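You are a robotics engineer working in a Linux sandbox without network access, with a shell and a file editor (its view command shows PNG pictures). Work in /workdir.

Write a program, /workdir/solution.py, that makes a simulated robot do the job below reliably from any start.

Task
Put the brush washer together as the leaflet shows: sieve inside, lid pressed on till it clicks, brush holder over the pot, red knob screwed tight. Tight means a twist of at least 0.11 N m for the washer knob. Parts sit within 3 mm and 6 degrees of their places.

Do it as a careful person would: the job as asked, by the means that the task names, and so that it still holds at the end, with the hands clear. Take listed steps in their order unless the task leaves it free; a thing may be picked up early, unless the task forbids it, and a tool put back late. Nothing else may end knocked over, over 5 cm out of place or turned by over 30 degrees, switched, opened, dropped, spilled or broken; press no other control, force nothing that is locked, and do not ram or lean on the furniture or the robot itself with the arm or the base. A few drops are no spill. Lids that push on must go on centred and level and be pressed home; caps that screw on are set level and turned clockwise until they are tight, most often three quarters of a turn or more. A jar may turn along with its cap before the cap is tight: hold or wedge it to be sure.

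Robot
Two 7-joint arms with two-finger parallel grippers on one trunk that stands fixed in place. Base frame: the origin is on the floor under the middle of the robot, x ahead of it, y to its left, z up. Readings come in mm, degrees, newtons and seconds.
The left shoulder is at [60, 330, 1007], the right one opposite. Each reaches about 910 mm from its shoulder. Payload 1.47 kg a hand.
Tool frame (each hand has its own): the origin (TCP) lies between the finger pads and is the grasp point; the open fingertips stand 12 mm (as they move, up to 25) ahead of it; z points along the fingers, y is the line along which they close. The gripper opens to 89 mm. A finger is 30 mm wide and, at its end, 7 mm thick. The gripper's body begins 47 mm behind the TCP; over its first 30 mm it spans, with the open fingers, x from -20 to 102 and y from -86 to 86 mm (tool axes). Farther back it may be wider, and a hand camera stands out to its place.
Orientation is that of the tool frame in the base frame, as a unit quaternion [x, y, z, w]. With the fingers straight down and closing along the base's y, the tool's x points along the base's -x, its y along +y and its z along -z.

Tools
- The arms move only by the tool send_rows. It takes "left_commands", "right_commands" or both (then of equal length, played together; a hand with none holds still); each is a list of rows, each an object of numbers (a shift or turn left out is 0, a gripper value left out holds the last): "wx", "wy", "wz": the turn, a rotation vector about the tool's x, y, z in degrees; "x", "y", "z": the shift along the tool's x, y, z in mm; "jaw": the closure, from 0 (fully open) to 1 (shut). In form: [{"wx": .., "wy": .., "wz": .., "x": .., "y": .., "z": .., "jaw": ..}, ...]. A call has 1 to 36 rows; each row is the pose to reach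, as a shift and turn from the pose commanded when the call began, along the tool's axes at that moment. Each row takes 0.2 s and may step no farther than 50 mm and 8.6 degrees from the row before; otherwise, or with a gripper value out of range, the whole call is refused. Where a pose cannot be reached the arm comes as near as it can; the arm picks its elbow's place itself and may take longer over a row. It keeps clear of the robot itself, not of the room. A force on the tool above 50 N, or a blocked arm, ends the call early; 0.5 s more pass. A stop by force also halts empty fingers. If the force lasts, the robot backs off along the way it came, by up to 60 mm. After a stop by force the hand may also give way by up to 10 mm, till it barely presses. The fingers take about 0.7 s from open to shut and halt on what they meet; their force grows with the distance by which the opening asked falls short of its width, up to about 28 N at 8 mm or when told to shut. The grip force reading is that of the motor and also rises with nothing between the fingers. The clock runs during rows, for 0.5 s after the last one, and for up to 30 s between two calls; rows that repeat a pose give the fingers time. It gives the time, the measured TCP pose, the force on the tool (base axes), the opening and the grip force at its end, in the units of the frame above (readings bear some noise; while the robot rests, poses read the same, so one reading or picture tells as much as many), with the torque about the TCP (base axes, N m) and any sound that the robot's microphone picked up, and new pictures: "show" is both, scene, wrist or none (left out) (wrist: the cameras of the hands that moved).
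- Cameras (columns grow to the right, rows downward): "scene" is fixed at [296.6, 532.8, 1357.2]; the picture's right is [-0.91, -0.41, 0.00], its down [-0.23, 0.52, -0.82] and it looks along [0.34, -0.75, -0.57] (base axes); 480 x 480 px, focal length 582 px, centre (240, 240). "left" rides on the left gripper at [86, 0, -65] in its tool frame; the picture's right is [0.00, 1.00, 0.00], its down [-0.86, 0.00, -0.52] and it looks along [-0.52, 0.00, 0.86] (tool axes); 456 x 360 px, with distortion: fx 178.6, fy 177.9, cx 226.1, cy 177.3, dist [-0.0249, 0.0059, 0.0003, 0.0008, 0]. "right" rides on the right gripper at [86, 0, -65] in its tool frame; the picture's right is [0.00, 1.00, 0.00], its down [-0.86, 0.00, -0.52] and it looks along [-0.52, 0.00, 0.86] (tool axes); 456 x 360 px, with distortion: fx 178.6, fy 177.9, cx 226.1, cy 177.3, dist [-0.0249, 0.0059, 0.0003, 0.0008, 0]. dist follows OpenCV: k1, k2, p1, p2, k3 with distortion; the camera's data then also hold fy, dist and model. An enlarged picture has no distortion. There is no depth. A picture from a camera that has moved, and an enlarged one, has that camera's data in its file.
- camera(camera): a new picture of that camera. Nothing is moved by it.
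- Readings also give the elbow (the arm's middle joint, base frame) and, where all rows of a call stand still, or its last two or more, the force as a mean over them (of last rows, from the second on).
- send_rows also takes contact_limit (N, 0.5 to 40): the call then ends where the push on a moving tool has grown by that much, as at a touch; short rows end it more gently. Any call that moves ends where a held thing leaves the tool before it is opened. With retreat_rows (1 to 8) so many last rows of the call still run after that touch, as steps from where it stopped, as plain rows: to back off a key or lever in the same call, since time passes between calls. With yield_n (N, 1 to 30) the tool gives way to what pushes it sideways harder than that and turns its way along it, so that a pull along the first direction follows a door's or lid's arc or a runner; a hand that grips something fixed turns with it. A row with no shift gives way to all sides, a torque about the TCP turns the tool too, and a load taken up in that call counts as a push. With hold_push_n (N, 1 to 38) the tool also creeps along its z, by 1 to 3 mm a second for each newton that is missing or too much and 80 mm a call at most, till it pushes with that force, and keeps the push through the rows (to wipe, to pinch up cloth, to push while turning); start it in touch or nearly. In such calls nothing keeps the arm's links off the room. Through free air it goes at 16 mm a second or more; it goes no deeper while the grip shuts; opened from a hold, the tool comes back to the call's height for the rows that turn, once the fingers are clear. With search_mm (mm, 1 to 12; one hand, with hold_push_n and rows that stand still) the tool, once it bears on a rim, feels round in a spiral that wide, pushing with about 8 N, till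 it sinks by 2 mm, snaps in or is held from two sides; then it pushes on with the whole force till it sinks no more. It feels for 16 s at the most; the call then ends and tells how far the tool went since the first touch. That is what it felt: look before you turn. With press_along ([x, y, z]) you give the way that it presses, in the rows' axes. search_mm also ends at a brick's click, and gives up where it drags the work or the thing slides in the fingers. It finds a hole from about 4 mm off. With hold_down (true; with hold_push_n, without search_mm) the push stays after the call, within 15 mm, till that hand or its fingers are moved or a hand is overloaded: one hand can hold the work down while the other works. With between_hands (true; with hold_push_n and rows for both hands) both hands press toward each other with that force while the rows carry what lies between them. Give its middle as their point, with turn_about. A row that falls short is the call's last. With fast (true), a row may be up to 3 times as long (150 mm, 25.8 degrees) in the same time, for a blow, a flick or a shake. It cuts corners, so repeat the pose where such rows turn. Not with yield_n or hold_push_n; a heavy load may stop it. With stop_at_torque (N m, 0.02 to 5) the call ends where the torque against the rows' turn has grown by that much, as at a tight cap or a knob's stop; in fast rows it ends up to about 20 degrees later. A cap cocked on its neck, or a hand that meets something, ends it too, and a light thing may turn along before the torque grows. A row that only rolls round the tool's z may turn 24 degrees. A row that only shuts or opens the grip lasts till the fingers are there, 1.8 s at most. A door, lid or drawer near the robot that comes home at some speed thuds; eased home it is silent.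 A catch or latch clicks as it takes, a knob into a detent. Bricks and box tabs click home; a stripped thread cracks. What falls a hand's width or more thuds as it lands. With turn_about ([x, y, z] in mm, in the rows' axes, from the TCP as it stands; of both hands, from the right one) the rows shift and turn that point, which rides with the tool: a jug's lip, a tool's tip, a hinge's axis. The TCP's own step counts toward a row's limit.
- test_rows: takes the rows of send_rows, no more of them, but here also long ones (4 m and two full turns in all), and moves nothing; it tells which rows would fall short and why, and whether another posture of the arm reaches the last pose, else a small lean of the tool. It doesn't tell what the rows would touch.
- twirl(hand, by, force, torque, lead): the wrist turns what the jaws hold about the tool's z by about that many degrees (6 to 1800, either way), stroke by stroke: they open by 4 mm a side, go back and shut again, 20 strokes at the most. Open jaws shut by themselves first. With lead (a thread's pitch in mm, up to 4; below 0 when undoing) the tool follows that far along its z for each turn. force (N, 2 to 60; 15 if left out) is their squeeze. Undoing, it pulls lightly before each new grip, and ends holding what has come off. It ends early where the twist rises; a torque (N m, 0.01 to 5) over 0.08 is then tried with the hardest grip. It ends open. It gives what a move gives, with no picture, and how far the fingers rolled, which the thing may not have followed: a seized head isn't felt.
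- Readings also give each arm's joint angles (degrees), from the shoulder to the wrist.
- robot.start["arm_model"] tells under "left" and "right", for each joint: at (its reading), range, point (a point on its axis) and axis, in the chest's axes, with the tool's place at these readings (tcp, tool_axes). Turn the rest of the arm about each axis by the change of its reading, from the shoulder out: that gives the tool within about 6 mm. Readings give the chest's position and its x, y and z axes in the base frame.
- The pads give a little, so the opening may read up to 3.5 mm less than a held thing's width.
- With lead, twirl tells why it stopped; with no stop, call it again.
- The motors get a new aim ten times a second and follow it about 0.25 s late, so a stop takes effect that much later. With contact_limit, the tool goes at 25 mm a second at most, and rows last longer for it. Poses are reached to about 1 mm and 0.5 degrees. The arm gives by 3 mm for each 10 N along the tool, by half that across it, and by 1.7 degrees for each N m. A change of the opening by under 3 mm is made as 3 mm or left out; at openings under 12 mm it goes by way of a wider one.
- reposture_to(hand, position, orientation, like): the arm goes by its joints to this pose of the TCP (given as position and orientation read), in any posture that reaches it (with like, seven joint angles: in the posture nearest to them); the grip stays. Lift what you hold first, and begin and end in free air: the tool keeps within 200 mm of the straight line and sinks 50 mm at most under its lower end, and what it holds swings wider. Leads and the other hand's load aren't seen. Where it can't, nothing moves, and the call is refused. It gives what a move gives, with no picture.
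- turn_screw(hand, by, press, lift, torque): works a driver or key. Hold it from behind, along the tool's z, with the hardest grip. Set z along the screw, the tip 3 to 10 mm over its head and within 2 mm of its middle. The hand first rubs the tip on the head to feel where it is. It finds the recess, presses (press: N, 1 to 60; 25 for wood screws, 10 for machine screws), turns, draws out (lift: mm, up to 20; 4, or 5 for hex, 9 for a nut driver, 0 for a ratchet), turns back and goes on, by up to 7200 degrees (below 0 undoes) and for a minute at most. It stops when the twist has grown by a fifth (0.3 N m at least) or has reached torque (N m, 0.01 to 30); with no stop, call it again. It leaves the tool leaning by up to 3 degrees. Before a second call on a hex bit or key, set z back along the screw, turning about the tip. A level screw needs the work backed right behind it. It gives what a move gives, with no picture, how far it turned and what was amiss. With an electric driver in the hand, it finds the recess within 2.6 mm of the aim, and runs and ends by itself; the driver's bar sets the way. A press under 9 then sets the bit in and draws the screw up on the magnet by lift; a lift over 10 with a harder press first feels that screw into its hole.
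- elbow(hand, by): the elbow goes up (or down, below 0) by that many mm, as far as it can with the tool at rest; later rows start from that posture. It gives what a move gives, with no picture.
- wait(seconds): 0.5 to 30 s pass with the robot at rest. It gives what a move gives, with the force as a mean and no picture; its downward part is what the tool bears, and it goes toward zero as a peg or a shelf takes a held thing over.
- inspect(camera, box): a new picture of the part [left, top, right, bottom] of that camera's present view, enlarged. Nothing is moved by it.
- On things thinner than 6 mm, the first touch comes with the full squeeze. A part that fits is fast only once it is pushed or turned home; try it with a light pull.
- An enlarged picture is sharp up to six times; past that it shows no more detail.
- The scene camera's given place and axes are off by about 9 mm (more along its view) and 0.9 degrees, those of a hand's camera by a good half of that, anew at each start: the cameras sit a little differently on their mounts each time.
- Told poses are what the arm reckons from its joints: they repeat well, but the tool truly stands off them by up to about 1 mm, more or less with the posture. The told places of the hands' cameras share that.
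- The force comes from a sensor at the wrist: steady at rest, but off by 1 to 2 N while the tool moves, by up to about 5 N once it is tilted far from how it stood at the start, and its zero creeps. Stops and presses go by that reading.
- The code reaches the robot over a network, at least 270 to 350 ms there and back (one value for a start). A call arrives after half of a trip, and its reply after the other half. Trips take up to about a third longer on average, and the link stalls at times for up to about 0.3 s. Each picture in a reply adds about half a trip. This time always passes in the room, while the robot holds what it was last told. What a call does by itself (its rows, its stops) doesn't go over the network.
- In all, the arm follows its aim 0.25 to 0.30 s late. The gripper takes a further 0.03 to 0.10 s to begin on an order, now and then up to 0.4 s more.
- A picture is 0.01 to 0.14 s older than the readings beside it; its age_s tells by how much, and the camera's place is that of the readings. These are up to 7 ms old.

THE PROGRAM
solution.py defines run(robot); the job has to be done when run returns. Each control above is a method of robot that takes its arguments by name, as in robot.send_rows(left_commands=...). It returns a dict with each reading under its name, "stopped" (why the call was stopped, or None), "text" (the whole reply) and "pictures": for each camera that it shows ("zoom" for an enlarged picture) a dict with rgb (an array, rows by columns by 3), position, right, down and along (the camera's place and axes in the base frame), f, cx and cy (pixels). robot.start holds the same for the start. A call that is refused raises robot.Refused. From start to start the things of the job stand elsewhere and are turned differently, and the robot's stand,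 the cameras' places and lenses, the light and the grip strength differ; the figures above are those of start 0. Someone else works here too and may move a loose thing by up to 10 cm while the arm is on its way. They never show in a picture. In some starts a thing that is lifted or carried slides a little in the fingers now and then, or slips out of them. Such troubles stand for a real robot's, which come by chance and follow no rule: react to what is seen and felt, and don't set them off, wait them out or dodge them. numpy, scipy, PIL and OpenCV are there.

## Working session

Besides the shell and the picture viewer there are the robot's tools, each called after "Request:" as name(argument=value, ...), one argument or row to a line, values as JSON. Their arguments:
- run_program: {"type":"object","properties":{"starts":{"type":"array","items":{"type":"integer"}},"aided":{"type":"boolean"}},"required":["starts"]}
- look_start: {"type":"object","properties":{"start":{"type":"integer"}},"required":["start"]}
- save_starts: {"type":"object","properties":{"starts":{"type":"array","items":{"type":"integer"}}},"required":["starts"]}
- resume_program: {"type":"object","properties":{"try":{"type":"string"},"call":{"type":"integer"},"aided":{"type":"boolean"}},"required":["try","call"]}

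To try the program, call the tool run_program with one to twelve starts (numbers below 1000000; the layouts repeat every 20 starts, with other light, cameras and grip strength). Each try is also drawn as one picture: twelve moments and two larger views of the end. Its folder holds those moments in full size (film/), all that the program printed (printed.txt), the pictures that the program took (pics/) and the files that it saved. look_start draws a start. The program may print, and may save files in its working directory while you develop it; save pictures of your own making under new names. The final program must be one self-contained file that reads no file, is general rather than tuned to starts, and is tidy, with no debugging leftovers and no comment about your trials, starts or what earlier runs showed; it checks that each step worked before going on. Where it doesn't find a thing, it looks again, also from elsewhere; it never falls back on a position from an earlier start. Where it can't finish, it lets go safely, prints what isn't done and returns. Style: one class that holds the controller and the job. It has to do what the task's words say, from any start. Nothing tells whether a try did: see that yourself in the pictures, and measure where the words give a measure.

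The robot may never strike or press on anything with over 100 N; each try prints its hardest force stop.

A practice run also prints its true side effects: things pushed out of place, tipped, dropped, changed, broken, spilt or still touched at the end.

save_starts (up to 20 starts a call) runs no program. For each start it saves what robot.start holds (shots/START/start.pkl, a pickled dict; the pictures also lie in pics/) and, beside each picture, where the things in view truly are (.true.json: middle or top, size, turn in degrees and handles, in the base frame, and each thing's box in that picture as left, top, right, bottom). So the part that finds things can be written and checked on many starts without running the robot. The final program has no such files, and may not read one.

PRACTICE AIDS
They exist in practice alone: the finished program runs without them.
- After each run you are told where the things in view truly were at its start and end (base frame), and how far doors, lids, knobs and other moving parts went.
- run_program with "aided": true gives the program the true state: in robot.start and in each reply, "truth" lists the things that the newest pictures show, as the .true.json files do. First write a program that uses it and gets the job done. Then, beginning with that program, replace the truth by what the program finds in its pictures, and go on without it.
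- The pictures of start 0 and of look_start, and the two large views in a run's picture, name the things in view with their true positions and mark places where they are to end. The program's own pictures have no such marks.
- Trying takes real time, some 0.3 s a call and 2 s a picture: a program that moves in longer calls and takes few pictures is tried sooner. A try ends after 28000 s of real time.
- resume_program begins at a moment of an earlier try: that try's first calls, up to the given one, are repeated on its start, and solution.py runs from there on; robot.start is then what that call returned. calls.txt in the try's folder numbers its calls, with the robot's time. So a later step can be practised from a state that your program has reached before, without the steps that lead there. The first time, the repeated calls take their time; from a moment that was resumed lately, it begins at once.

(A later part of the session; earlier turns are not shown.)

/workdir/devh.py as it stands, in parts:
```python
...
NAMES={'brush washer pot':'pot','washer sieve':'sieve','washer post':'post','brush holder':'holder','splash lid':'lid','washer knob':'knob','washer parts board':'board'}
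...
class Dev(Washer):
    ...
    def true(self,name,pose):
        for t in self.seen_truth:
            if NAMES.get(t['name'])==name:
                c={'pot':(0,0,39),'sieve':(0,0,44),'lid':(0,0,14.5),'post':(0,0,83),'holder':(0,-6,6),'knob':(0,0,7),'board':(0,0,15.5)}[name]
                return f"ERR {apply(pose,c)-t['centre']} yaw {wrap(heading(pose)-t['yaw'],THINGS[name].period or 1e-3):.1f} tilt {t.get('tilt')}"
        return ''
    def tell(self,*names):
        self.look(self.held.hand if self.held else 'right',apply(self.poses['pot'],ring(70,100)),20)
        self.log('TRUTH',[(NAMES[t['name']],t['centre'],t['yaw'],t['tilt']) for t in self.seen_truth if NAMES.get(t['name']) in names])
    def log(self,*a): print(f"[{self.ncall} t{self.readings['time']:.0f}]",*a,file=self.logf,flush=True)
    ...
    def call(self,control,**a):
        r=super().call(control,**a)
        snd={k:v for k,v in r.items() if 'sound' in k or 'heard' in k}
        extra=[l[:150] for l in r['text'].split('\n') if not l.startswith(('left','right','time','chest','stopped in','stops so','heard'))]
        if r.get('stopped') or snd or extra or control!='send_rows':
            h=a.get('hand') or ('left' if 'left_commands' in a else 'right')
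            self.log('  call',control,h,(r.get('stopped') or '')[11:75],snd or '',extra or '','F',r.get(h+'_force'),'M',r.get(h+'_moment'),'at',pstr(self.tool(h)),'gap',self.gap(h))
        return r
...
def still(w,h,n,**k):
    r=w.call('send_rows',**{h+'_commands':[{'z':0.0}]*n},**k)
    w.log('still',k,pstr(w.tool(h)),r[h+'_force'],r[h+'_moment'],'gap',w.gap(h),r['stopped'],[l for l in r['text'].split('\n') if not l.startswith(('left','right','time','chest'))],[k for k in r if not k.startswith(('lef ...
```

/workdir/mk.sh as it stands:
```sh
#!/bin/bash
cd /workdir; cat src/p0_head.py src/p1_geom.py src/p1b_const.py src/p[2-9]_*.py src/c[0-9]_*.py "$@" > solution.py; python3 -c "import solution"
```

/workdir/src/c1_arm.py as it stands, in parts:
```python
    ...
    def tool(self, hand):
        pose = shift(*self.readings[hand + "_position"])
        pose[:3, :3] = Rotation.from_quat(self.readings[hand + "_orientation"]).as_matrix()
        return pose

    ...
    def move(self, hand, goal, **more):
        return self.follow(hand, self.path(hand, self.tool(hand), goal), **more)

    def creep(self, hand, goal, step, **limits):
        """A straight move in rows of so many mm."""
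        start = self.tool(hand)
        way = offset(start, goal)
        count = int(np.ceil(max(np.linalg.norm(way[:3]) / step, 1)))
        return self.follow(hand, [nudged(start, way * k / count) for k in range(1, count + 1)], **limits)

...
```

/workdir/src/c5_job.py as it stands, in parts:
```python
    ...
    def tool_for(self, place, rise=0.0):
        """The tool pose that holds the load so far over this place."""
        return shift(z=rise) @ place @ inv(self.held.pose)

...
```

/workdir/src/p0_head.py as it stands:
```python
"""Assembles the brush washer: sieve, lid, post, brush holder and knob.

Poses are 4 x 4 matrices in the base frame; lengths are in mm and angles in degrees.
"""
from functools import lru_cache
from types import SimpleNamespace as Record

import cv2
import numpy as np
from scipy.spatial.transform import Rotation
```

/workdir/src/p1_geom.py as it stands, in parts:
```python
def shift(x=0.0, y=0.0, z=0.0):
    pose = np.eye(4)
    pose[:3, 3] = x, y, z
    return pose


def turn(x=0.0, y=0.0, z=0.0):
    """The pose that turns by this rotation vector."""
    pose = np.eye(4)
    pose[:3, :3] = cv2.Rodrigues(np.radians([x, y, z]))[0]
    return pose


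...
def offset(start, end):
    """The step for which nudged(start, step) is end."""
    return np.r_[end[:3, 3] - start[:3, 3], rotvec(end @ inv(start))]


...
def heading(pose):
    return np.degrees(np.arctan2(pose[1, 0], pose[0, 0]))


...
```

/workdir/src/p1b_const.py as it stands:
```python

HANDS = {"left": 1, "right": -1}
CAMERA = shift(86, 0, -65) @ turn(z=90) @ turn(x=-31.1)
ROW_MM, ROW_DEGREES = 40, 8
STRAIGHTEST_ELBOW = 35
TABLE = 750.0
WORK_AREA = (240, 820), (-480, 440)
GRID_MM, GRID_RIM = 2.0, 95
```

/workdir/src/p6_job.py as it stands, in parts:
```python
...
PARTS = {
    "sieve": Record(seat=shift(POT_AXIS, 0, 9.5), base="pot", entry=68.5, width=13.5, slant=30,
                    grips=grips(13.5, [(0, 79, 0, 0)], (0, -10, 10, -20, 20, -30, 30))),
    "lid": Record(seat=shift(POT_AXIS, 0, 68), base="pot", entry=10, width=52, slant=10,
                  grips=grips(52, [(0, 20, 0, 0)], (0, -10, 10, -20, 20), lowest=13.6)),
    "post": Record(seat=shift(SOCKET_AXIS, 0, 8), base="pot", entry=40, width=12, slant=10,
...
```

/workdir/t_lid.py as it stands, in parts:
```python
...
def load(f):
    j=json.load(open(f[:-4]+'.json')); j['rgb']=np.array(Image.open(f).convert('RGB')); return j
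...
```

```bash
cd /workdir && grep -v "  call" runs/015_start1/log.txt | cut -c1-530
```

```text
[59 t102] still {'hold_push_n': 10, 'search_mm': 5} 442.1,-202.5,855.8 y-13.8 l178.5 [-0.7, -0.7, 1.8] [0.03, 0.0, -0.03] gap 52.8 stopped in row 2 (right hand): it sank and bears again, or is held from two sides; the commanded pose is now the measured one ['the right tool went since the first touch: [-2.0, -0.3, -8.2]', 'stopped in row 2 (right hand): it sank and bears again, or is held from two sides; the commanded pose is now the measured one'] ['stopped', 'text', 'the right tool went since the first touch', 'stopped in r
[59 t102] height [-1.17 -0.39 -0.97  0.18 -0.17 -1.21]
[60 t102] TRUTH [('pot', [458.0, -202.0, 789.0], 3.0, 0), ('lid', [442.0, -202.0, 834.0], -101.0, 0)]
[64 t124] still {'hold_push_n': 10, 'search_mm': 5} 445.7,-202.6,863.6 y-10.1 l178.5 [-0.2, 1.2, 9.2] [-0.25, 0.3, -0.06] gap 52.8 None ['the right tool went since the first touch: [-1.7, -0.9, -0.8]'] ['stopped', 'text', 'the right tool went since the first touch', 'truth', 'pictures']
[64 t124] height [ 2.25 -1.21  6.82 -0.76  0.05  2.46]
[65 t124] TRUTH [('pot', [460.0, -203.0, 789.0], 2.0, 0), ('lid', [445.0, -203.0, 841.0], -97.0, 2)]
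[69 t133] still {'hold_push_n': 10, 'search_mm': 5} 444.3,-203.2,854.3 y-12.5 l178.9 [0.4, -0.4, 0.7] [0.15, 0.03, -0.01] gap 52.4 stopped in row 2 (right hand): it sank and bears again, or is held from two sides; the commanded pose is now the measured one ['the right tool went since the first touch: [-0.1, 1.7, -9.5]', 'heard: snap', 'stopped in row 2 (right hand): it sank and bears again, or is held from two sides; the commanded pose is now the measured one'] ['stopped', 'text', 'the right tool went since the first touch',
[69 t133] height [ 0.66 -1.48 -2.47 -0.36  0.35  0.05]
[70 t133] TRUTH [('pot', [460.0, -203.0, 789.0], 2.0, 0), ('lid', [444.0, -203.0, 832.0], -95.0, 0)]
[74 t155] still {'hold_push_n': 10, 'search_mm': 5} 442.0,-204.6,854.6 y-12.9 l178.5 [4.7, 1.2, -0.6] [-0.06, 0.04, 0.07] gap 52.4 None ['the right tool went since the first touch: [0.5, -5.1, 0.1]'] ['stopped', 'text', 'the right tool went since the first touch', 'truth', 'pictures']
[74 t155] height [-1.3  -2.67 -2.18 -0.06 -0.14 -0.29]
[75 t155] TRUTH [('pot', [458.0, -204.0, 789.0], 3.0, 0), ('lid', [442.0, -205.0, 833.0], -94.0, 0)]
[76 t158] still {'hold_push_n': 20} 442.0,-204.5,854.5 y-12.9 l178.5 [-0.2, -1.2, 9.9] [-0.16, 0.14, 0.06] gap 52.4 None [] ['stopped', 'text', 'truth', 'pictures']
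[76 t158] height [-1.3  -2.57 -2.28 -0.06 -0.14 -0.29]
[77 t158] TRUTH [('pot', [458.0, -204.0, 789.0], 3.0, 0), ('lid', [442.0, -205.0, 832.0], -94.0, 0)]
[78 t161] still {'hold_push_n': 30} 442.2,-204.5,854.4 y-12.9 l178.7 [-5.8, -3.7, 21.2] [-0.24, 0.31, 0.0] gap 52.4 None [] ['stopped', 'text', 'truth', 'pictures']
[78 t161] height [-1.26 -2.55 -2.37 -0.03  0.08 -0.29]
[79 t161] TRUTH [('pot', [458.0, -204.0, 789.0], 3.0, 0), ('lid', [442.0, -205.0, 832.0], -94.0, 0)]
[80 t164] still {'hold_push_n': 38} 442.4,-204.5,854.2 y-13.0 l178.9 [-8.5, -5.1, 26.8] [-0.22, 0.45, -0.02] gap 52.4 None [] ['stopped', 'text', 'truth', 'pictures']
[80 t164] height [-1.13 -2.54 -2.57 -0.02  0.2  -0.4 ]
[81 t164] TRUTH [('pot', [458.0, -204.0, 789.0], 3.0, 0), ('lid', [442.0, -204.0, 832.0], -94.0, 0)]
[84 t168] TRUTH [('pot', [456.0, -205.0, 789.0], 4.0, 0), ('lid', [440.0, -206.0, 832.0], -94.0, 0)]
```

```bash
cd /workdir && tail -3 runs/012_start1/calls.txt; cat > e4.py <<'EOF'
RESUME='/workdir/runs/010_start1/state_over_knob.pkl'
def run(robot):
    w=Dev(robot); h='right'; w.held=None
    w.tell('knob','holder','post','pot')
    k=(510.8,-198.2)
    for i in range(4):
        T=w.tool(h); w.move(h,shift(k[0],k[1],T[2,3])@turn(z=heading(T))@np.diag([1,-1,-1,1.]))
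        r=w.call('twirl',hand=h,by=300,force=20,torque=0.16,lead=1.0)
        w.tell('knob','holder','post','pot'); w.log({k:v for k,v in r.items() if not k.startswith(('left','right','chest','text','truth'))})
EOF
./mk.sh devh.py e4.py
```

```text
183 385.8 s inspect
184 423.1 s twirl
185 423.6 s inspect
```

Request:
resume_program(
  try="runs/012_start1",
  call=185,
  aided=true,
)

```text
start 1: the program ran to its end; ended at 492 s after 13 calls; force stops 0; side effects: none; picture: runs/016_start1/film.png
truly, at the start (base frame, mm): brush washer pot middle [458.0, -201.0, 789.0], turned 3.0 degrees; washer sieve middle [459.0, 77.0, 800.0], turned -87.0 degrees; washer post middle [457.0, 165.0, 839.0], turned -87.0 degrees; brush holder middle [339.0, 154.0, 762.0], turned -78.0 degrees; splash lid middle [391.0, -31.0, 770.0], turned -87.0 degrees; washer knob middle [387.0, 214.0, 760.0], turned -169.0 degrees; brush washer leaflet middle [664.0, -180.0, 883.0], turned -95.0 degrees; washer parts board middle [421.0, 63.0, 765.0], turned -87.0 degrees; wide 26 mm flat paintbrush middle [594.0, 180.0, 756.0], turned 87.0 degrees; 6 mm round paintbrush middle [643.0, 205.0, 754.0], turned 89.0 degrees
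truly, at the end (base frame, mm): brush washer pot middle [458.0, -201.0, 789.0], turned 3.0 degrees; washer sieve middle [444.0, -201.0, 803.0], turned -72.0 degrees; washer post middle [511.0, -199.0, 841.0], turned -177.0 degrees; brush holder middle [460.0, -206.0, 903.0], turned 0.0 degrees; splash lid middle [447.0, -203.0, 839.0], turned -100.0 degrees; washer knob middle [510.0, -199.0, 917.0], turned 106.0 degrees; brush washer leaflet middle [664.0, -180.0, 883.0], turned -95.0 degrees; washer parts board middle [421.0, 63.0, 765.0], turned -87.0 degrees; jar lid middle [610.0, 675.0, 809.0], turned -16.0 degrees; ochre paint jar middle [610.0, 675.0, 781.0], turned -16.0 degrees; plastic cup middle [734.0, 139.0, 786.0], turned -120.0 degrees; wide 26 mm flat paintbrush middle [594.0, 180.0, 756.0], turned 87.0 degrees; plastic plate middle [670.0, 500.0, 756.0], turned -90.0 degrees; pencil middle [663.0, 371.0, 753.0], turned -22.0 degrees
```

```bash
cd /workdir && cat runs/016_start1/log.txt | cut -c1-430
```

```text
[170 t424] TRUTH [('pot', [458.0, -201.0, 789.0], 3.0, 0), ('post', [511.0, -199.0, 841.0], -177.0, 1), ('holder', [460.0, -207.0, 902.0], 1.0, 3), ('knob', [510.0, -200.0, 917.0], -77.0, 1)]
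[172 t450]   call twirl right t the wrist rose to the torque asked for  ['fingers rolled: 163.0', 'strokes: 4', 'stopped: the twist at the wrist rose to the torque asked for'] F [0.5, -0.7, 0.1] M [0.1, 0.1, 0.0] at 510.3,-199.1,939.4 y27.3 l179.6 gap 38.7
[173 t450] TRUTH [('pot', [458.0, -201.0, 789.0], 3.0, 0), ('post', [511.0, -199.0, 841.0], -177.0, 1), ('holder', [460.0, -206.0, 903.0], 0.0, 1), ('knob', [510.0, -199.0, 917.0], 107.0, 1)]
[173 t450] {'stopped': 'the twist at the wrist rose to the torque asked for', 'time': 449.7, 'fingers rolled': 163.0, 'strokes': 4, 'pictures': {}}
[175 t463]   call twirl right t the wrist rose to the torque asked for  ['fingers rolled: 2.0', 'strokes: 2', 'stopped: the twist at the wrist rose to the torque asked for'] F [0.6, -0.7, 0.4] M [0.1, 0.11, -0.01] at 511.7,-198.9,939.4 y18.3 l179.6 gap 39.2
[176 t463] TRUTH [('pot', [458.0, -201.0, 789.0], 3.0, 0), ('post', [511.0, -199.0, 841.0], -177.0, 1), ('holder', [460.0, -205.0, 903.0], 0.0, 1), ('knob', [510.0, -199.0, 917.0], 106.0, 1)]
[176 t463] {'stopped': 'the twist at the wrist rose to the torque asked for', 'time': 463.3, 'fingers rolled': 2.0, 'strokes': 2, 'pictures': {}}
[178 t478]   call twirl right t the wrist rose to the torque asked for  ['fingers rolled: 11.0', 'strokes: 2', 'stopped: the twist at the wrist rose to the torque asked for'] F [0.2, -0.6, 0.0] M [0.09, 0.03, -0.01] at 512.2,-198.4,939.3 y-4.0 l179.9 gap 39.6
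[179 t478] TRUTH [('pot', [458.0, -201.0, 789.0], 3.0, 0), ('post', [511.0, -199.0, 841.0], -177.0, 1), ('holder', [460.0, -205.0, 903.0], 0.0, 1), ('knob', [510.0, -199.0, 917.0], 106.0, 1)]
[179 t478] {'stopped': 'the twist at the wrist rose to the torque asked for', 'time': 477.5, 'fingers rolled': 11.0, 'strokes': 2, 'pictures': {}}
[181 t491]   call twirl right t the wrist rose to the torque asked for  ['fingers rolled: 2.0', 'strokes: 2', 'stopped: the twist at the wrist rose to the torque asked for'] F [0.5, -0.6, 0.4] M [0.08, 0.08, 0.0] at 511.3,-198.7,939.2 y-11.9 l179.8 gap 39.2
[182 t491] TRUTH [('pot', [458.0, -201.0, 789.0], 3.0, 0), ('post', [511.0, -199.0, 841.0], -177.0, 1), ('holder', [460.0, -206.0, 903.0], 0.0, 1), ('knob', [510.0, -199.0, 917.0], 106.0, 1)]
[182 t491] {'stopped': 'the twist at the wrist rose to the torque asked for', 'time': 491.0, 'fingers rolled': 2.0, 'strokes': 2, 'pictures': {}}
```

```bash
cd /workdir && for s in 7 14 19 2; do echo == $s; grep -v "measure\|held f\|SAVED" runs/011_start$s/log.txt | cut -c1-250; tail -n 3 runs/011_start$s/printed.txt | cut -c1-200; done; cat e2.py
```

```text
== 7
[3 t3] way fault right 1.0 450.0,-220.0,1080.0 y175.0 l180.0
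[10 t7] survey board 476.4,22.1,751.5 y-91.4 l0.1 | pot 483.2,-276.1,747.6 y-149.9 l0.4 | post 518.2,121.2,757.7 y-93.0 l0.1 | sieve 514.4,33.1,757.6 y-0.0 l0.2 | lid 439.1,-68.6,755.6 y-0.0 l0.2 | holder 419.5,84.6,756.4 y-91.4 l2.9 | knob 468.6,107
[10 t7] plan sieve right cost 3 take 514.2,32.9,841.9 y165.0 l179.8 put 496.6,-268.5,841.5 y150.1 l179.6  0.3s
[15 t23] plan sieve right cost 4 take 515.4,32.3,840.5 y135.0 l179.8 put 496.6,-268.5,841.5 y150.1 l179.6  1.0s
[30 t48]   call send_rows right stopped: stopped in row 11 (right hand): the force on the tool changed by as much as was asked; the commanded pose now lies on the row's line, as far along as the tool got {} F [0.0, 0.3, 0.4] at 516.0,32.6,840.8 y134.
[32 t51] plan lid right cost 5 take 439.2,-68.7,791.7 y105.0 l179.8 put 496.1,-268.3,853.7 y149.9 l179.8  0.8s
[36 t55] plan lid right cost 6 take 440.4,-69.0,792.1 y75.1 l179.7 put 496.1,-268.3,853.7 y149.9 l179.8  1.2s
[53 t85] plan post right cost 8 take 518.5,121.3,886.0 y87.0 l179.9 put 435.1,-304.1,886.1 y119.8 l179.7  0.1s
[56 t89] SETBACK the right arm fell short
[62 t96] survey board 476.6,22.3,751.4 y-91.4 l0.1 | pot 483.3,-276.0,747.7 y-149.9 l0.4 | post 518.2,121.4,757.5 y-92.9 l0.2 | holder 419.7,84.5,756.0 y-91.4 l3.1 | knob 468.9,107.9,753.5 y-0.0 l1.2 | sieve 514.2,32.9,757.8 y-0.0 l0.2 | lid 440.4,-6
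[62 t96] plan holder right cost 20 take 420.5,54.5,784.7 y88.6 l176.9 put 453.3,-293.6,924.3 y30.1 l179.6  0.8s
[67 t112] plan holder right cost 18 take 420.3,54.3,784.4 y-91.1 l179.6 put 453.3,-293.6,924.3 y-149.9 l179.6  0.6s
[80 t140]   call send_rows right stopped: stopped in row 12 (right hand): the force on the tool changed by as much as was asked; the commanded pose now lies on the row's line, as far along as the tool got {} F [0.2, -0.3, 0.2] at 420.6,54.4,784.9 y-9
[82 t143] SETBACK no way to take the knob
[89 t155] survey board 476.4,22.2,751.3 y-91.4 l0.1 | pot 483.1,-276.4,747.8 y-149.9 l0.4 | post 518.7,121.0,756.9 y-94.1 l0.2 | knob 469.0,107.8,752.9 y-0.0 l1.2 | sieve 514.3,32.7,757.2 y-0.0 l0.1 | lid 440.3,-68.9,755.3 y-0.0 l0.1 | holder 419.7,8
== 14
[10 t6] survey board 486.6,98.6,751.1 y-86.1 l0.3 | pot 517.4,-160.8,749.5 y101.6 l0.3 | post 519.6,203.1,757.3 y-84.0 l0.3 | sieve 524.2,114.8,757.0 y-0.0 l0.3 | lid 459.1,6.9,755.0 y-0.3 l0.2 | holder 424.3,157.2,759.2 y-85.3 l5.3 | knob 568.0,18.1
[10 t6] plan sieve right cost 5 take 524.1,115.3,841.2 y180.0 l179.7 put 520.6,-176.9,843.2 y116.6 l179.7  0.9s
[15 t23] plan sieve right cost 2 take 523.4,115.1,840.0 y180.0 l179.9 put 520.6,-176.9,843.2 y116.6 l179.7  0.9s
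[32 t51] plan lid right cost 2 take 459.1,6.8,791.0 y179.7 l179.8 put 520.3,-177.1,854.0 y117.2 l179.2  0.5s
[36 t55] plan lid right cost 2 take 458.5,5.7,792.0 y179.7 l179.9 put 520.3,-177.1,854.0 y117.2 l179.2  1.3s
[53 t83] plan post right cost 16 take 518.5,202.2,885.5 y-174.1 l169.9 put 505.9,-108.3,887.2 y101.8 l170.6  0.1s
[57 t88] plan post right cost 17 take 518.7,202.7,883.6 y-175.3 l170.1 put 505.9,-108.3,887.2 y101.8 l170.6  0.1s
[75 t123] plan holder right cost 22 take 428.7,125.6,785.9 y-85.3 l174.7 put 510.5,-128.2,926.7 y101.8 l179.9  0.8s
[80 t135] plan holder right cost 8 take 426.5,125.9,783.9 y-85.8 l177.7 put 510.5,-128.2,924.7 y101.8 l179.9  0.5s
[94 t164]   call send_rows right stopped: stopped in row 10 (right hand): the force on the tool changed by as much as was asked; the commanded pose now lies on the row's line, as far along as the tool got {} F [0.0, -0.2, 0.3] at 426.6,126.8,784.0 y-
[96 t166] SETBACK no way to take the knob
[103 t178] survey board 486.2,98.8,751.0 y-86.0 l0.3 | pot 517.2,-160.6,749.0 y101.6 l0.2 | knob 567.6,18.9,755.1 y-0.0 l0.4 | sieve 523.8,115.7,756.8 y-0.0 l0.3 | lid 459.1,6.5,754.7 y-0.4 l0.2 | post 519.2,204.7,755.7 y5.6 l0.4 | holder 423.6,157.6
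== 19
[10 t6] survey board 432.1,114.1,750.7 y-88.7 l0.3 | pot 415.8,-176.5,749.1 y-179.4 l0.2 | post 469.8,216.4,756.9 y-88.6 l0.2 | sieve 469.9,128.5,756.9 y-0.0 l0.4 | lid 392.0,-1.8,754.8 y-0.1 l0.1 | holder 385.2,269.1,754.5 y149.4 l3.4 | knob 375.4,1
[10 t6] plan sieve right cost 30 take 471.7,127.6,840.9 y-45.2 l159.9 put 430.4,-177.9,842.6 y-134.4 l159.8  1.0s
[16 t26] plan sieve right cost 5 take 471.7,127.0,842.1 y-19.4 l179.8 put 431.7,-176.6,842.9 y-119.4 l179.8  0.9s
[33 t55] plan lid left cost 0 take 392.0,-1.8,790.8 y-165.1 l179.9 put 432.3,-177.2,853.6 y-179.5 l179.8  0.1s
[38 t66] plan lid left cost 0 take 393.0,-2.1,791.8 y-164.8 l179.9 put 432.3,-177.2,853.6 y-179.5 l179.8  1.3s
[53 t91]   call send_rows left stopped: stopped in row 10 (left hand): the force on the tool changed by as much as was asked; the commanded pose now lies on the row's line, as far along as the tool got {} F [0.0, -0.1, 0.1] at 393.3,-2.2,792.9 y-164.
[55 t94] plan post left cost 3 take 470.2,216.5,885.1 y-88.6 l179.8 put 363.8,-176.8,886.5 y-179.3 l179.6  0.1s
[59 t100] plan post left cost 2 take 471.2,217.1,884.5 y-88.4 l179.5 put 363.8,-176.8,886.5 y-179.3 l179.6  0.1s
[77 t135] plan holder right cost 16 take 357.9,285.2,781.4 y149.4 l176.6 put 384.3,-177.5,925.9 y-179.4 l179.7  0.8s
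[83 t147] SETBACK no way to take the holder
[89 t154] survey board 432.4,114.3,750.9 y-88.7 l0.3 | pot 415.8,-176.8,749.1 y-179.4 l0.2 | holder 385.4,269.5,755.4 y149.4 l3.5 | knob 375.5,166.8,756.5 y-0.0 l0.5 | sieve 469.6,128.5,757.0 y-0.0 l0.4 | lid 391.8,-2.3,754.7 y-0.1 l0.1 | post 472.0,
[89 t154] plan knob right cost 0 take 375.2,166.8,784.1 y-165.0 l179.5 put 361.6,-177.9,936.6 y165.6 l179.8  0.3s
[94 t170] plan knob right cost 1 take 376.4,165.3,784.4 y-165.1 l179.3 put 361.6,-177.9,936.6 y165.6 l179.8  0.5s
[100 t182] SETBACK the fingers missed the knob
[106 t188] survey board 432.3,114.6,751.3 y-88.7 l0.3 | pot 415.6,-176.5,749.3 y-179.4 l0.2 | holder 385.8,270.3,754.6 y149.4 l3.1 | knob 409.7,100.9,755.9 y-0.0 l0.4 | sieve 469.7,129.3,757.3 y-0.0 l0.3 | lid 391.6,-1.8,755.1 y-0.0 l0.1 | post 472.0
== 2
[10 t6] survey board 439.0,78.9,751.2 y-90.1 l0.3 | pot 452.8,-222.4,749.1 y91.1 l0.2 | post 479.4,180.5,756.9 y-88.5 l0.4 | sieve 477.0,91.6,759.0 y-0.0 l0.4 | lid 404.3,-11.3,755.5 y-0.1 l0.2 | holder 374.3,191.2,756.1 y-143.9 l1.0 | knob 493.0,-37
[10 t6] plan sieve right cost 21 take 479.0,91.1,843.0 y-179.9 l159.8 put 453.3,-240.0,842.6 y106.2 l160.1  1.1s
[15 t21] plan sieve right cost 2 take 478.4,91.3,841.8 y-165.1 l179.8 put 452.8,-238.3,842.9 y106.1 l179.8  1.0s
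[32 t49] plan lid right cost 2 take 404.3,-11.5,791.5 y179.9 l179.8 put 454.7,-238.4,854.3 y106.7 l178.9  0.6s
[36 t52] plan lid right cost 2 take 404.7,-12.1,792.5 y179.9 l179.7 put 454.7,-238.4,854.3 y106.7 l178.9  1.4s
[51 t78]   call send_rows right stopped: stopped in row 11 (right hand): the force on the tool changed by as much as was asked; the commanded pose now lies on the row's line, as far along as the tool got {} F [0.1, 0.1, 0.3] at 405.0,-12.0,793.5 y-17
[53 t81] plan post right cost 3 take 479.7,179.6,885.1 y-178.5 l179.6 put 453.2,-170.1,887.6 y91.3 l178.8  0.1s
[57 t85] plan post right cost 3 take 479.5,180.0,885.3 y-179.3 l179.4 put 453.2,-170.1,887.6 y91.3 l178.8  0.1s
[72 t111]   call send_rows right stopped: stopped in row 16 (right hand): the force on the tool changed by as much as was asked; the commanded pose now lies on the row's line, as far along as the tool got {} F [0.0, 0.2, 0.2] at 476.5,179.4,910.5 y-1
[74 t114] plan holder right cost 14 take 350.7,173.7,785.7 y-144.0 l170.9 put 453.5,-189.9,927.1 y91.3 l170.7  0.6s
[78 t119] plan holder right cost 13 take 350.4,173.1,785.7 y-143.9 l170.3 put 453.5,-189.9,927.1 y91.3 l170.7  0.6s
[90 t144]   call send_rows right stopped: stopped in row 11 (right hand): the force on the tool changed by as much as was asked; the commanded pose now lies on the row's line, as far along as the tool got {} F [-0.2, 0.2, 0.0] at 350.9,172.2,786.1 y-
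[92 t147] plan knob right cost 2 take 492.3,-37.7,783.1 y-180.0 l178.5 put 453.1,-169.4,937.7 y106.3 l179.3  0.1s
[96 t151] plan knob right cost 2 take 492.2,-37.8,785.1 y-179.9 l179.0 put 453.1,-169.4,937.7 y106.3 l179.3  0.5s
[108 t172]   call send_rows right stopped: stopped in row 11 (right hand): the force on the tool changed by as much as was asked; the commanded pose now lies on the row's line, as far along as the tool got {} F [-0.1, 0.2, 0.2] at 492.5,-37.6,785.7 y
RESUME=None
def run(robot):
    w=Dev(robot)
    w.survey()
    for name in PARTS:
        try:
            route=w.fetch(name); h=route.hand; back=route.take.place; g0=w.held.pose.copy()
            w.check_load([w.look_at_load()]); w.held.pose=g0.copy()
            if route.spot is None:
                saved=w.poses['pot'].copy(); part=PARTS[name]
                if name in('holder','knob'):
                    w.travel(h,w.tool_for(route.put.place,30)); w.check_load([w.look_at_load()])
                else: w.line_up(route.put.place)
                w.held.pose=g0.copy()
            w.travel(h,w.tool_for(back,45))
            w.check_load([w.look_at_load()])
            if name!='post': w.held.pose=g0.copy()
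            w.move(h,w.tool_for(back,35 if name=='post' else 8))
            if w.creep(h,w.tool_for(back,-2),1,contact_limit=4)['stopped']: pass
            w.release()
        except Setback as e:
            w.log('SETBACK',e)
            if w.held: w.open_to(w.held.hand,60); w.held=None
            w.survey()
```

```bash
cd /workdir && cat t_lay.py; python3 -c "
import pickle
s=pickle.load(open('shots/0/start.pkl','rb'))
print(s['arm_model']['right'])"; ls shots
```

```text
import json,glob,numpy as np
for s in range(20):
    T={}
    for f in glob.glob(f'shots/{s}/pics/*.true.json'):
        for t in json.load(open(f))['things']: T[t['name']]=t
    g=lambda n:np.array(T[n]['centre'][:2]) if n in T else np.array([np.nan]*2)
    p=g('brush washer pot'); y=np.radians(T['brush washer pot']['yaw']); so=p+54*np.array([np.cos(y),np.sin(y)])
    R=np.array([60,-330]);L=np.array([60,330]); d=lambda a,b:np.linalg.norm(a-b)
    b=g('washer parts board')
    line=f"{s:2d} b{b[0]:.0f},{b[1]:.0f} pot{p[0]-b[0]:+.0f},{p[1]-b[1]:+.0f} y{np.degrees(y):4.0f} sock R{d(so,R):.0f} L{d(so,L):.0f} |"
    for n in('washer sieve','splash lid','washer post','brush holder','washer knob'): line+=f" {n.split()[1][:2]} {d(g(n),R):.0f}/{d(g(n),L):.0f}"
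    for n,t in T.items():
        if 'washer' not in n and n not in('splash lid','brush holder') and 'centre' in t and t.get('foot_top_z',[0,999])[1]>780: line+=f" [{n[-8:]} {t['centre'][0]-b[0]:+.0f},{t['centre'][1]-b[1]:+.0f} r{t.get('size',[0])[0]/2:.0f} h{t.get('foot_top_z',[0,0])[1]-750:.0f}]"
    print(line)
{'at': [78.06, -34.82, -44.18, 119.68, -23.51, 87.12, -139.27], 'range': [[-175.0, 175.0], [-116.0, 118.0], [-175.0, 175.0], [-3.0, 181.0], [-175.0, 175.0], [-95.0, 178.0], [-175.0, 175.0]], 'point': [[60.0, -330.0, 0.0], [60.0, -330.0, 0.0], [25.4, -493.7, 240.5], [67.6, -471.0, 262.0], [349.6, -268.8, 315.6], [349.6, -268.8, 315.6], [407.2, -219.3, 218.6]], 'axis': [[0.0, 0.0, 1.0], [-0.9784, 0.2069, 0.0], [-0.1182, -0.5586, 0.821], [-0.5833, 0.7081, 0.3979], [0.7567, 0.6518, -0.0508], [-0.6526, 0.7577, -0.0005], [-0.0001, -0.0007, -1.0]], 'slides': [False, False, False, False, False, False, False], 'tcp': [407.2, -219.4, 68.8], 'tool_axes': [[-1.0, -0.0001, 0.0001], [-0.0001, 1.0, -0.0007], [-0.0001, -0.0007, -1.0]]}
0
1
10
11
12
13
14
15
16
17
18
19
2
3
4
5
6
7
8
9
```

```bash
cd /workdir && cat > e4.py <<'EOF'
NAME='post'
RESUME=f'/workdir/runs/010_start1/state_over_{NAME}.pkl'
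def run(robot):
    w=Dev(robot); h='right'; place=w.place; e=PARTS[NAME].entry
    log=w.log
    w.move(h,w.tool_for(place,e+10))
    for x in (-2,-1,0,1,2):
        for y in (-2,-1,0,1,2):
            if abs(x)+abs(y)>3: continue
            p=shift(x,y)@place
            w.move(h,w.tool_for(p,e+4)); a=offset(place,w.tool(h)@w.held.pose)
            w.move(h,w.tool_for(p,e+4)); b=offset(place,w.tool(h)@w.held.pose)
            r=w.creep(h,w.tool_for(p,e-7),1,contact_limit=4); c=offset(place,w.tool(h)@w.held.pose)
            log('PECK',x,y,a[:5],b[:2],'->',c[:3],'STOP' if r['stopped'] else 'in',r[h+'_force'])
            w.move(h,shift(z=e+4-c[2])@w.tool(h))
    w.tell('pot','post')
    for d in (2.5,0),(0,-2.5),(-2,2):
        p=shift(*d)@place
        w.move(h,w.tool_for(p,e+3))
        still(w,h,2,hold_push_n=9,search_mm=4); c=offset(place,w.tool(h)@w.held.pose)
        w.log('height',c)
        w.tell('pot','post')
        w.move(h,shift(z=e+4-c[2])@w.tool(h))
EOF
./mk.sh devh.py e4.py
```

```text
(no output)
```

Request:
resume_program(
  try="runs/010_start1",
  call=87,
  aided=true,
)

```text
start 1: the program ran to its end; ended at 310 s after 98 calls; force stops 0; side effects: bw post is still touched; picture: runs/017_start1/film.png
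truly, at the start (base frame, mm): brush washer pot middle [458.0, -201.0, 789.0], turned 3.0 degrees; washer sieve middle [459.0, 77.0, 800.0], turned -87.0 degrees; washer post middle [457.0, 165.0, 839.0], turned -87.0 degrees; brush holder middle [339.0, 154.0, 762.0], turned -78.0 degrees; splash lid middle [391.0, -31.0, 770.0], turned -87.0 degrees; washer knob middle [387.0, 214.0, 760.0], turned -169.0 degrees; brush washer leaflet middle [664.0, -180.0, 883.0], turned -95.0 degrees; washer parts board middle [421.0, 63.0, 765.0], turned -87.0 degrees; wide 26 mm flat paintbrush middle [594.0, 180.0, 756.0], turned 87.0 degrees; 6 mm round paintbrush middle [643.0, 205.0, 754.0], turned 89.0 degrees
truly, at the end (base frame, mm): brush washer pot middle [458.0, -201.0, 789.0], turned 3.0 degrees; washer sieve middle [444.0, -201.0, 803.0], turned -72.0 degrees; washer post middle [512.0, -198.0, 890.0], turned -177.0 degrees; brush holder middle [339.0, 154.0, 762.0], turned -78.0 degrees; splash lid middle [447.0, -203.0, 839.0], turned -99.0 degrees; brush washer leaflet middle [664.0, -180.0, 883.0], turned -95.0 degrees; washer parts board middle [421.0, 63.0, 765.0], turned -87.0 degrees; jar lid middle [610.0, 675.0, 809.0], turned -16.0 degrees; ochre paint jar middle [610.0, 675.0, 781.0], turned -16.0 degrees; wide 26 mm flat paintbrush middle [594.0, 180.0, 756.0], turned 87.0 degrees; plastic plate middle [670.0, 500.0, 756.0], turned -90.0 degrees; pencil middle [663.0, 371.0, 753.0], turned -22.0 degrees
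```

```bash
cd /workdir && grep -v "  call" runs/017_start1/log.txt | cut -c1-330
```

```text
[91 t141] PECK -2 -1 [-2.76 -1.36 43.79 -0.15  0.42] [-1.98 -0.71] -> [-1.56 -0.23 39.39] STOP [0.1, -0.1, 1.2]
[95 t147] PECK -2 0 [-1.83 -0.83 44.09 -0.13 -0.39] [-1.48  1.09] -> [-2.18  0.13 38.99] STOP [0.5, -0.1, 1.0]
[99 t153] PECK -2 1 [-2.55  1.47 43.79  0.27  0.02] [-1.35 -0.17] -> [-2.14  1.68 39.39] STOP [-0.1, -0.6, 1.3]
[103 t159] PECK -1 -2 [-1.16 -1.54 44.38 -0.23  0.34] [-1.58 -2.41] -> [-0.78 -2.01 39.39] STOP [0.0, -0.6, 1.1]
[107 t165] PECK -1 -1 [-0.51 -1.31 44.39 -0.22 -0.31] [-0.74 -0.72] -> [-0.36 -1.   33.49] in [1.3, 0.3, 0.5]
[111 t172] PECK -1 0 [-0.35 -0.44 43.39 -0.05 -0.47] [-0.61  0.63] -> [-0.88 -0.96 32.99] in [1.7, -0.2, 0.2]
[115 t178] PECK -1 1 [ 0.26  0.88 43.9   0.27 -0.3 ] [-1.43  1.32] -> [-1.03  1.12 39.19] STOP [-0.2, -0.8, 0.6]
[119 t184] PECK -1 2 [-1.34  2.52 44.49  0.02  0.1 ] [-0.77  1.32] -> [-1.1   1.43 39.09] STOP [-0.8, -0.3, 0.7]
[123 t190] PECK 0 -2 [ 0.36 -1.02 44.6   0.27 -0.3 ] [-0.31 -1.77] -> [ 0.38 -2.65 32.68] in [-0.5, -0.1, -0.4]
[127 t196] PECK 0 -1 [-0.72 -1.4  43.89  0.1   0.18] [ 0.54 -0.28] -> [-0.17 -0.71 38.99] STOP [-0.3, -0.8, 1.1]
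[131 t202] PECK 0 0 [-0.16 -1.2  43.88 -0.3  -0.07] [0.71 1.25] -> [-0.37  0.29 38.89] STOP [-0.1, -0.9, 0.2]
[135 t208] PECK 0 1 [-0.72  0.49 43.88 -0.3   0.09] [1.05 0.24] -> [ 0.58  0.81 38.89] STOP [0.2, -0.7, 0.4]
[139 t214] PECK 0 2 [-0.89  2.59 43.59  0.1   0.34] [0.23 1.59] -> [ 1.08  1.71 39.09] STOP [0.3, -0.6, 0.6]
[143 t221] PECK 1 -2 [ 1.46 -3.09 43.68 -0.38  0.01] [-0.15 -0.11] -> [ 1.26 -2.06 32.89] in [-0.7, -0.3, 0.0]
[147 t227] PECK 1 -1 [ 0.77 -0.22 43.89  0.18  0.1 ] [ 0.61 -1.86] -> [ 0.76 -1.52 37.88] STOP [-0.5, -1.1, -0.5]
[151 t233] PECK 1 0 [ 0.26  0.28 43.79  0.18  0.1 ] [ 1.59 -0.73] -> [ 1.37 -1.19 38.48] STOP [0.2, -0.9, 0.1]
[155 t238] PECK 1 1 [ 1.52  2.21 44.3   0.51 -0.06] [0.76 0.11] -> [ 0.22  1.39 38.89] STOP [0.3, -1.0, 0.7]
[159 t244] PECK 1 2 [ 0.96  1.92 43.59  0.11 -0.3 ] [1.17 1.31] -> [ 1.96  1.78 39.08] STOP [0.0, -0.4, 1.0]
[163 t250] PECK 2 -1 [ 2.18 -1.81 43.58 -0.3   0.09] [ 3.17 -0.77] -> [ 2.19 -1.11 38.98] STOP [0.1, -0.8, 0.6]
[167 t256] PECK 2 0 [ 1.74  0.81 44.    0.51  0.11] [ 1.86 -0.92] -> [ 1.8  -0.13 38.98] STOP [0.2, -0.8, 0.6]
[171 t262] PECK 2 1 [ 3.36  1.02 44.69  0.11 -0.3 ] [1.84 2.23] -> [ 1.66  0.98 39.08] STOP [0.4, -0.5, 1.0]
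[173 t263] TRUTH [('pot', [458.0, -201.0, 789.0], 3.0, 0), ('post', [513.0, -197.0, 886.0], -178.0, 1)]
[175 t278] still {'hold_push_n': 9, 'search_mm': 4} 511.6,-198.8,884.9 y-87.2 l179.5 [0.2, -0.9, 0.7] [0.13, 0.11, -0.01] gap 12.1 stopped in row 2 (right hand): it sank and bears again, or is held from two sides; the commanded pose is now the measured one ['the right tool went since the first touch: [-3.7, 1.1, -41.6]', 'stoppe
[175 t278] height [ 0.27  0.3  -2.61 -0.21 -0.31  0.7 ]
[176 t278] TRUTH [('pot', [458.0, -201.0, 789.0], 3.0, 0), ('post', [512.0, -198.0, 841.0], -177.0, 0)]
[179 t299] still {'hold_push_n': 9, 'search_mm': 4} 513.2,-202.2,922.0 y-87.7 l179.7 [0.3, -1.2, 5.8] [0.19, 0.07, -0.01] gap 12.1 None ['the right tool went since the first touch: [0.2, 0.1, -2.9]'] ['stopped', 'text', 'the right tool went since the first touch', 'truth', 'pictures']
[179 t299] height [ 1.51 -2.75 34.49 -0.06 -0.15  0.21]
[180 t299] TRUTH [('pot', [458.0, -201.0, 789.0], 3.0, 0), ('post', [513.0, -202.0, 881.0], -178.0, 2)]
[183 t308] still {'hold_push_n': 9, 'search_mm': 4} 511.8,-198.8,881.8 y-87.2 l179.6 [0.4, -0.6, 1.0] [0.09, 0.08, -0.01] gap 12.1 stopped in row 2 (right hand): it sank and bears again, or is held from two sides; the commanded pose is now the measured one ['the right tool went since the first touch: [0.6, -1.1, -19.5]', 'stoppe
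[183 t308] height [ 0.07  2.11 -5.69  0.59 -0.13  0.7 ]
[184 t308] TRUTH [('pot', [458.0, -201.0, 789.0], 3.0, 0), ('post', [512.0, -198.0, 841.0], -177.0, 1)]
```

```bash
cd /workdir && python3 - <<'EOF'
import json,glob,numpy as np
for s in range(20):
    T={}
    for f in glob.glob(f'shots/{s}/pics/*.true.json'):
        for t in json.load(open(f))['things']: T[t['name']]=t
    p=T['brush washer pot']; y=np.radians(p['yaw']); so=np.array(p['centre'][:2])+54*np.array([np.cos(y),np.sin(y)])
    L=T.get('brush washer leaflet'); b=T['washer parts board']
    if s==0: print(L)
    if L:
        a=np.radians(L['yaw']); u=np.array([np.cos(a),np.sin(a)]); n=np.array([-u[1],u[0]]); d=np.array(L['centre'][:2])-so
        print(s,'board',b['centre'][:2],'pot',p['centre'][:2],p['yaw'],'sock',so.round(),'leaf',L['centre'],L['yaw'],L['size'],'ahead %.0f along %.0f'%(d@n,d@u))
EOF
```

```text
None
1 board [421.0, 63.0] pot [458.0, -201.0] 3.0 sock [ 512. -198.] leaf [664.0, -180.0, 883.0] -95.0 [420.0, 193.0, 265.0] ahead 150 along -31
2 board [440.0, 80.0] pot [454.0, -223.0] 92.0 sock [ 452. -169.] leaf [671.0, -184.0, 883.0] -92.0 [420.0, 193.0, 265.0] ahead 219 along 7
3 board [471.0, 36.0] pot [487.0, -266.0] -81.0 sock [ 495. -319.] leaf [711.0, -247.0, 883.0] -90.0 [420.0, 193.0, 265.0] ahead 216 along -72Traceback (most recent call last):
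  File "<stdin>", line 7, in <module>
KeyError: 'washer parts board'
```

```bash
cd /workdir && python3 - <<'EOF'
import json,glob,numpy as np
for s in range(20):
    T={}
    for f in glob.glob(f'shots/{s}/pics/*.true.json'):
        for t in json.load(open(f))['things']: T[t['name']]=t
    p=T['brush washer pot']; y=np.radians(p['yaw']); so=np.array(p['centre'][:2])+54*np.array([np.cos(y),np.sin(y)])
    L=T.get('brush washer leaflet'); b=T.get('washer parts board',{'centre':[np.nan]*2})
    line=f"{s} board {b['centre'][:2]} pot {p['centre'][:2]} {p['yaw']} sock {so.round()} "
    if L:
        a=np.radians(L['yaw']); u=np.array([np.cos(a),np.sin(a)]); n=np.array([-u[1],u[0]]); d=np.array(L['centre'][:2])-so
        line+=f"leaf {L['centre']} {L['yaw']} ahead {d@n:.0f} along {d@u:.0f}"
    print(line,[n for n in NAMES if n not in T] if (NAMES:=['washer sieve','washer post','brush holder','splash lid','washer knob']) else '')
EOF
```

```text
0 board [625.0, 37.0] pot [640.0, -224.0] 2.0 sock [ 694. -222.]  []
1 board [421.0, 63.0] pot [458.0, -201.0] 3.0 sock [ 512. -198.] leaf [664.0, -180.0, 883.0] -95.0 ahead 150 along -31 []
2 board [440.0, 80.0] pot [454.0, -223.0] 92.0 sock [ 452. -169.] leaf [671.0, -184.0, 883.0] -92.0 ahead 219 along 7 []
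3 board [471.0, 36.0] pot [487.0, -266.0] -81.0 sock [ 495. -319.] leaf [711.0, -247.0, 883.0] -90.0 ahead 216 along -72 []
4 board [nan, nan] pot [577.0, -250.0] -146.0 sock [ 532. -280.]  []
5 board [546.0, 39.0] pot [541.0, -283.0] 109.0 sock [ 523. -232.]  []
6 board [571.0, 25.0] pot [572.0, -243.0] -167.0 sock [ 519. -255.]  []
7 board [477.0, 22.0] pot [483.0, -277.0] -150.0 sock [ 436. -304.] leaf [716.0, -250.0, 883.0] -94.0 ahead 275 along -73 []
8 board [532.0, 140.0] pot [520.0, -184.0] -179.0 sock [ 466. -185.] leaf [771.0, -142.0, 883.0] -89.0 ahead 306 along -38 []
9 board [490.0, 124.0] pot [469.0, -169.0] 94.0 sock [ 465. -115.] leaf [712.0, -144.0, 883.0] -90.0 ahead 247 along 29 []
10 board [nan, nan] pot [532.0, -174.0] -57.0 sock [ 561. -219.] leaf [769.0, -155.0, 883.0] -89.0 ahead 209 along -61 []
11 board [540.0, 130.0] pot [529.0, -176.0] -179.0 sock [ 475. -177.] leaf [773.0, -166.0, 883.0] -92.0 ahead 297 along -21 []
12 board [540.0, 80.0] pot [521.0, -210.0] 32.0 sock [ 567. -181.] leaf [772.0, -158.0, 883.0] -90.0 ahead 205 along -23 []
13 board [nan, nan] pot [558.0, -219.0] 70.0 sock [ 576. -168.] leaf [823.0, -184.0, 883.0] -91.0 ahead 247 along 11 []
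14 board [487.0, 100.0] pot [518.0, -162.0] 102.0 sock [ 507. -109.] leaf [721.0, -130.0, 883.0] -87.0 ahead 213 along 32 []
15 board [640.0, 30.0] pot [625.0, -274.0] -60.0 sock [ 652. -321.]  []
16 board [490.0, 130.0] pot [467.0, -106.0] 8.0 sock [520. -98.] leaf [714.0, -159.0, 883.0] -90.0 ahead 194 along 61 []
17 board [635.0, 123.0] pot [638.0, -140.0] 122.0 sock [609. -94.]  []
18 board [590.0, 130.0] pot [578.0, -117.0] -76.0 sock [ 591. -169.]  []
19 board [433.0, 115.0] pot [417.0, -177.0] -179.0 sock [ 363. -178.] leaf [658.0, -166.0, 883.0] -91.0 ahead 295 along -17 []
```

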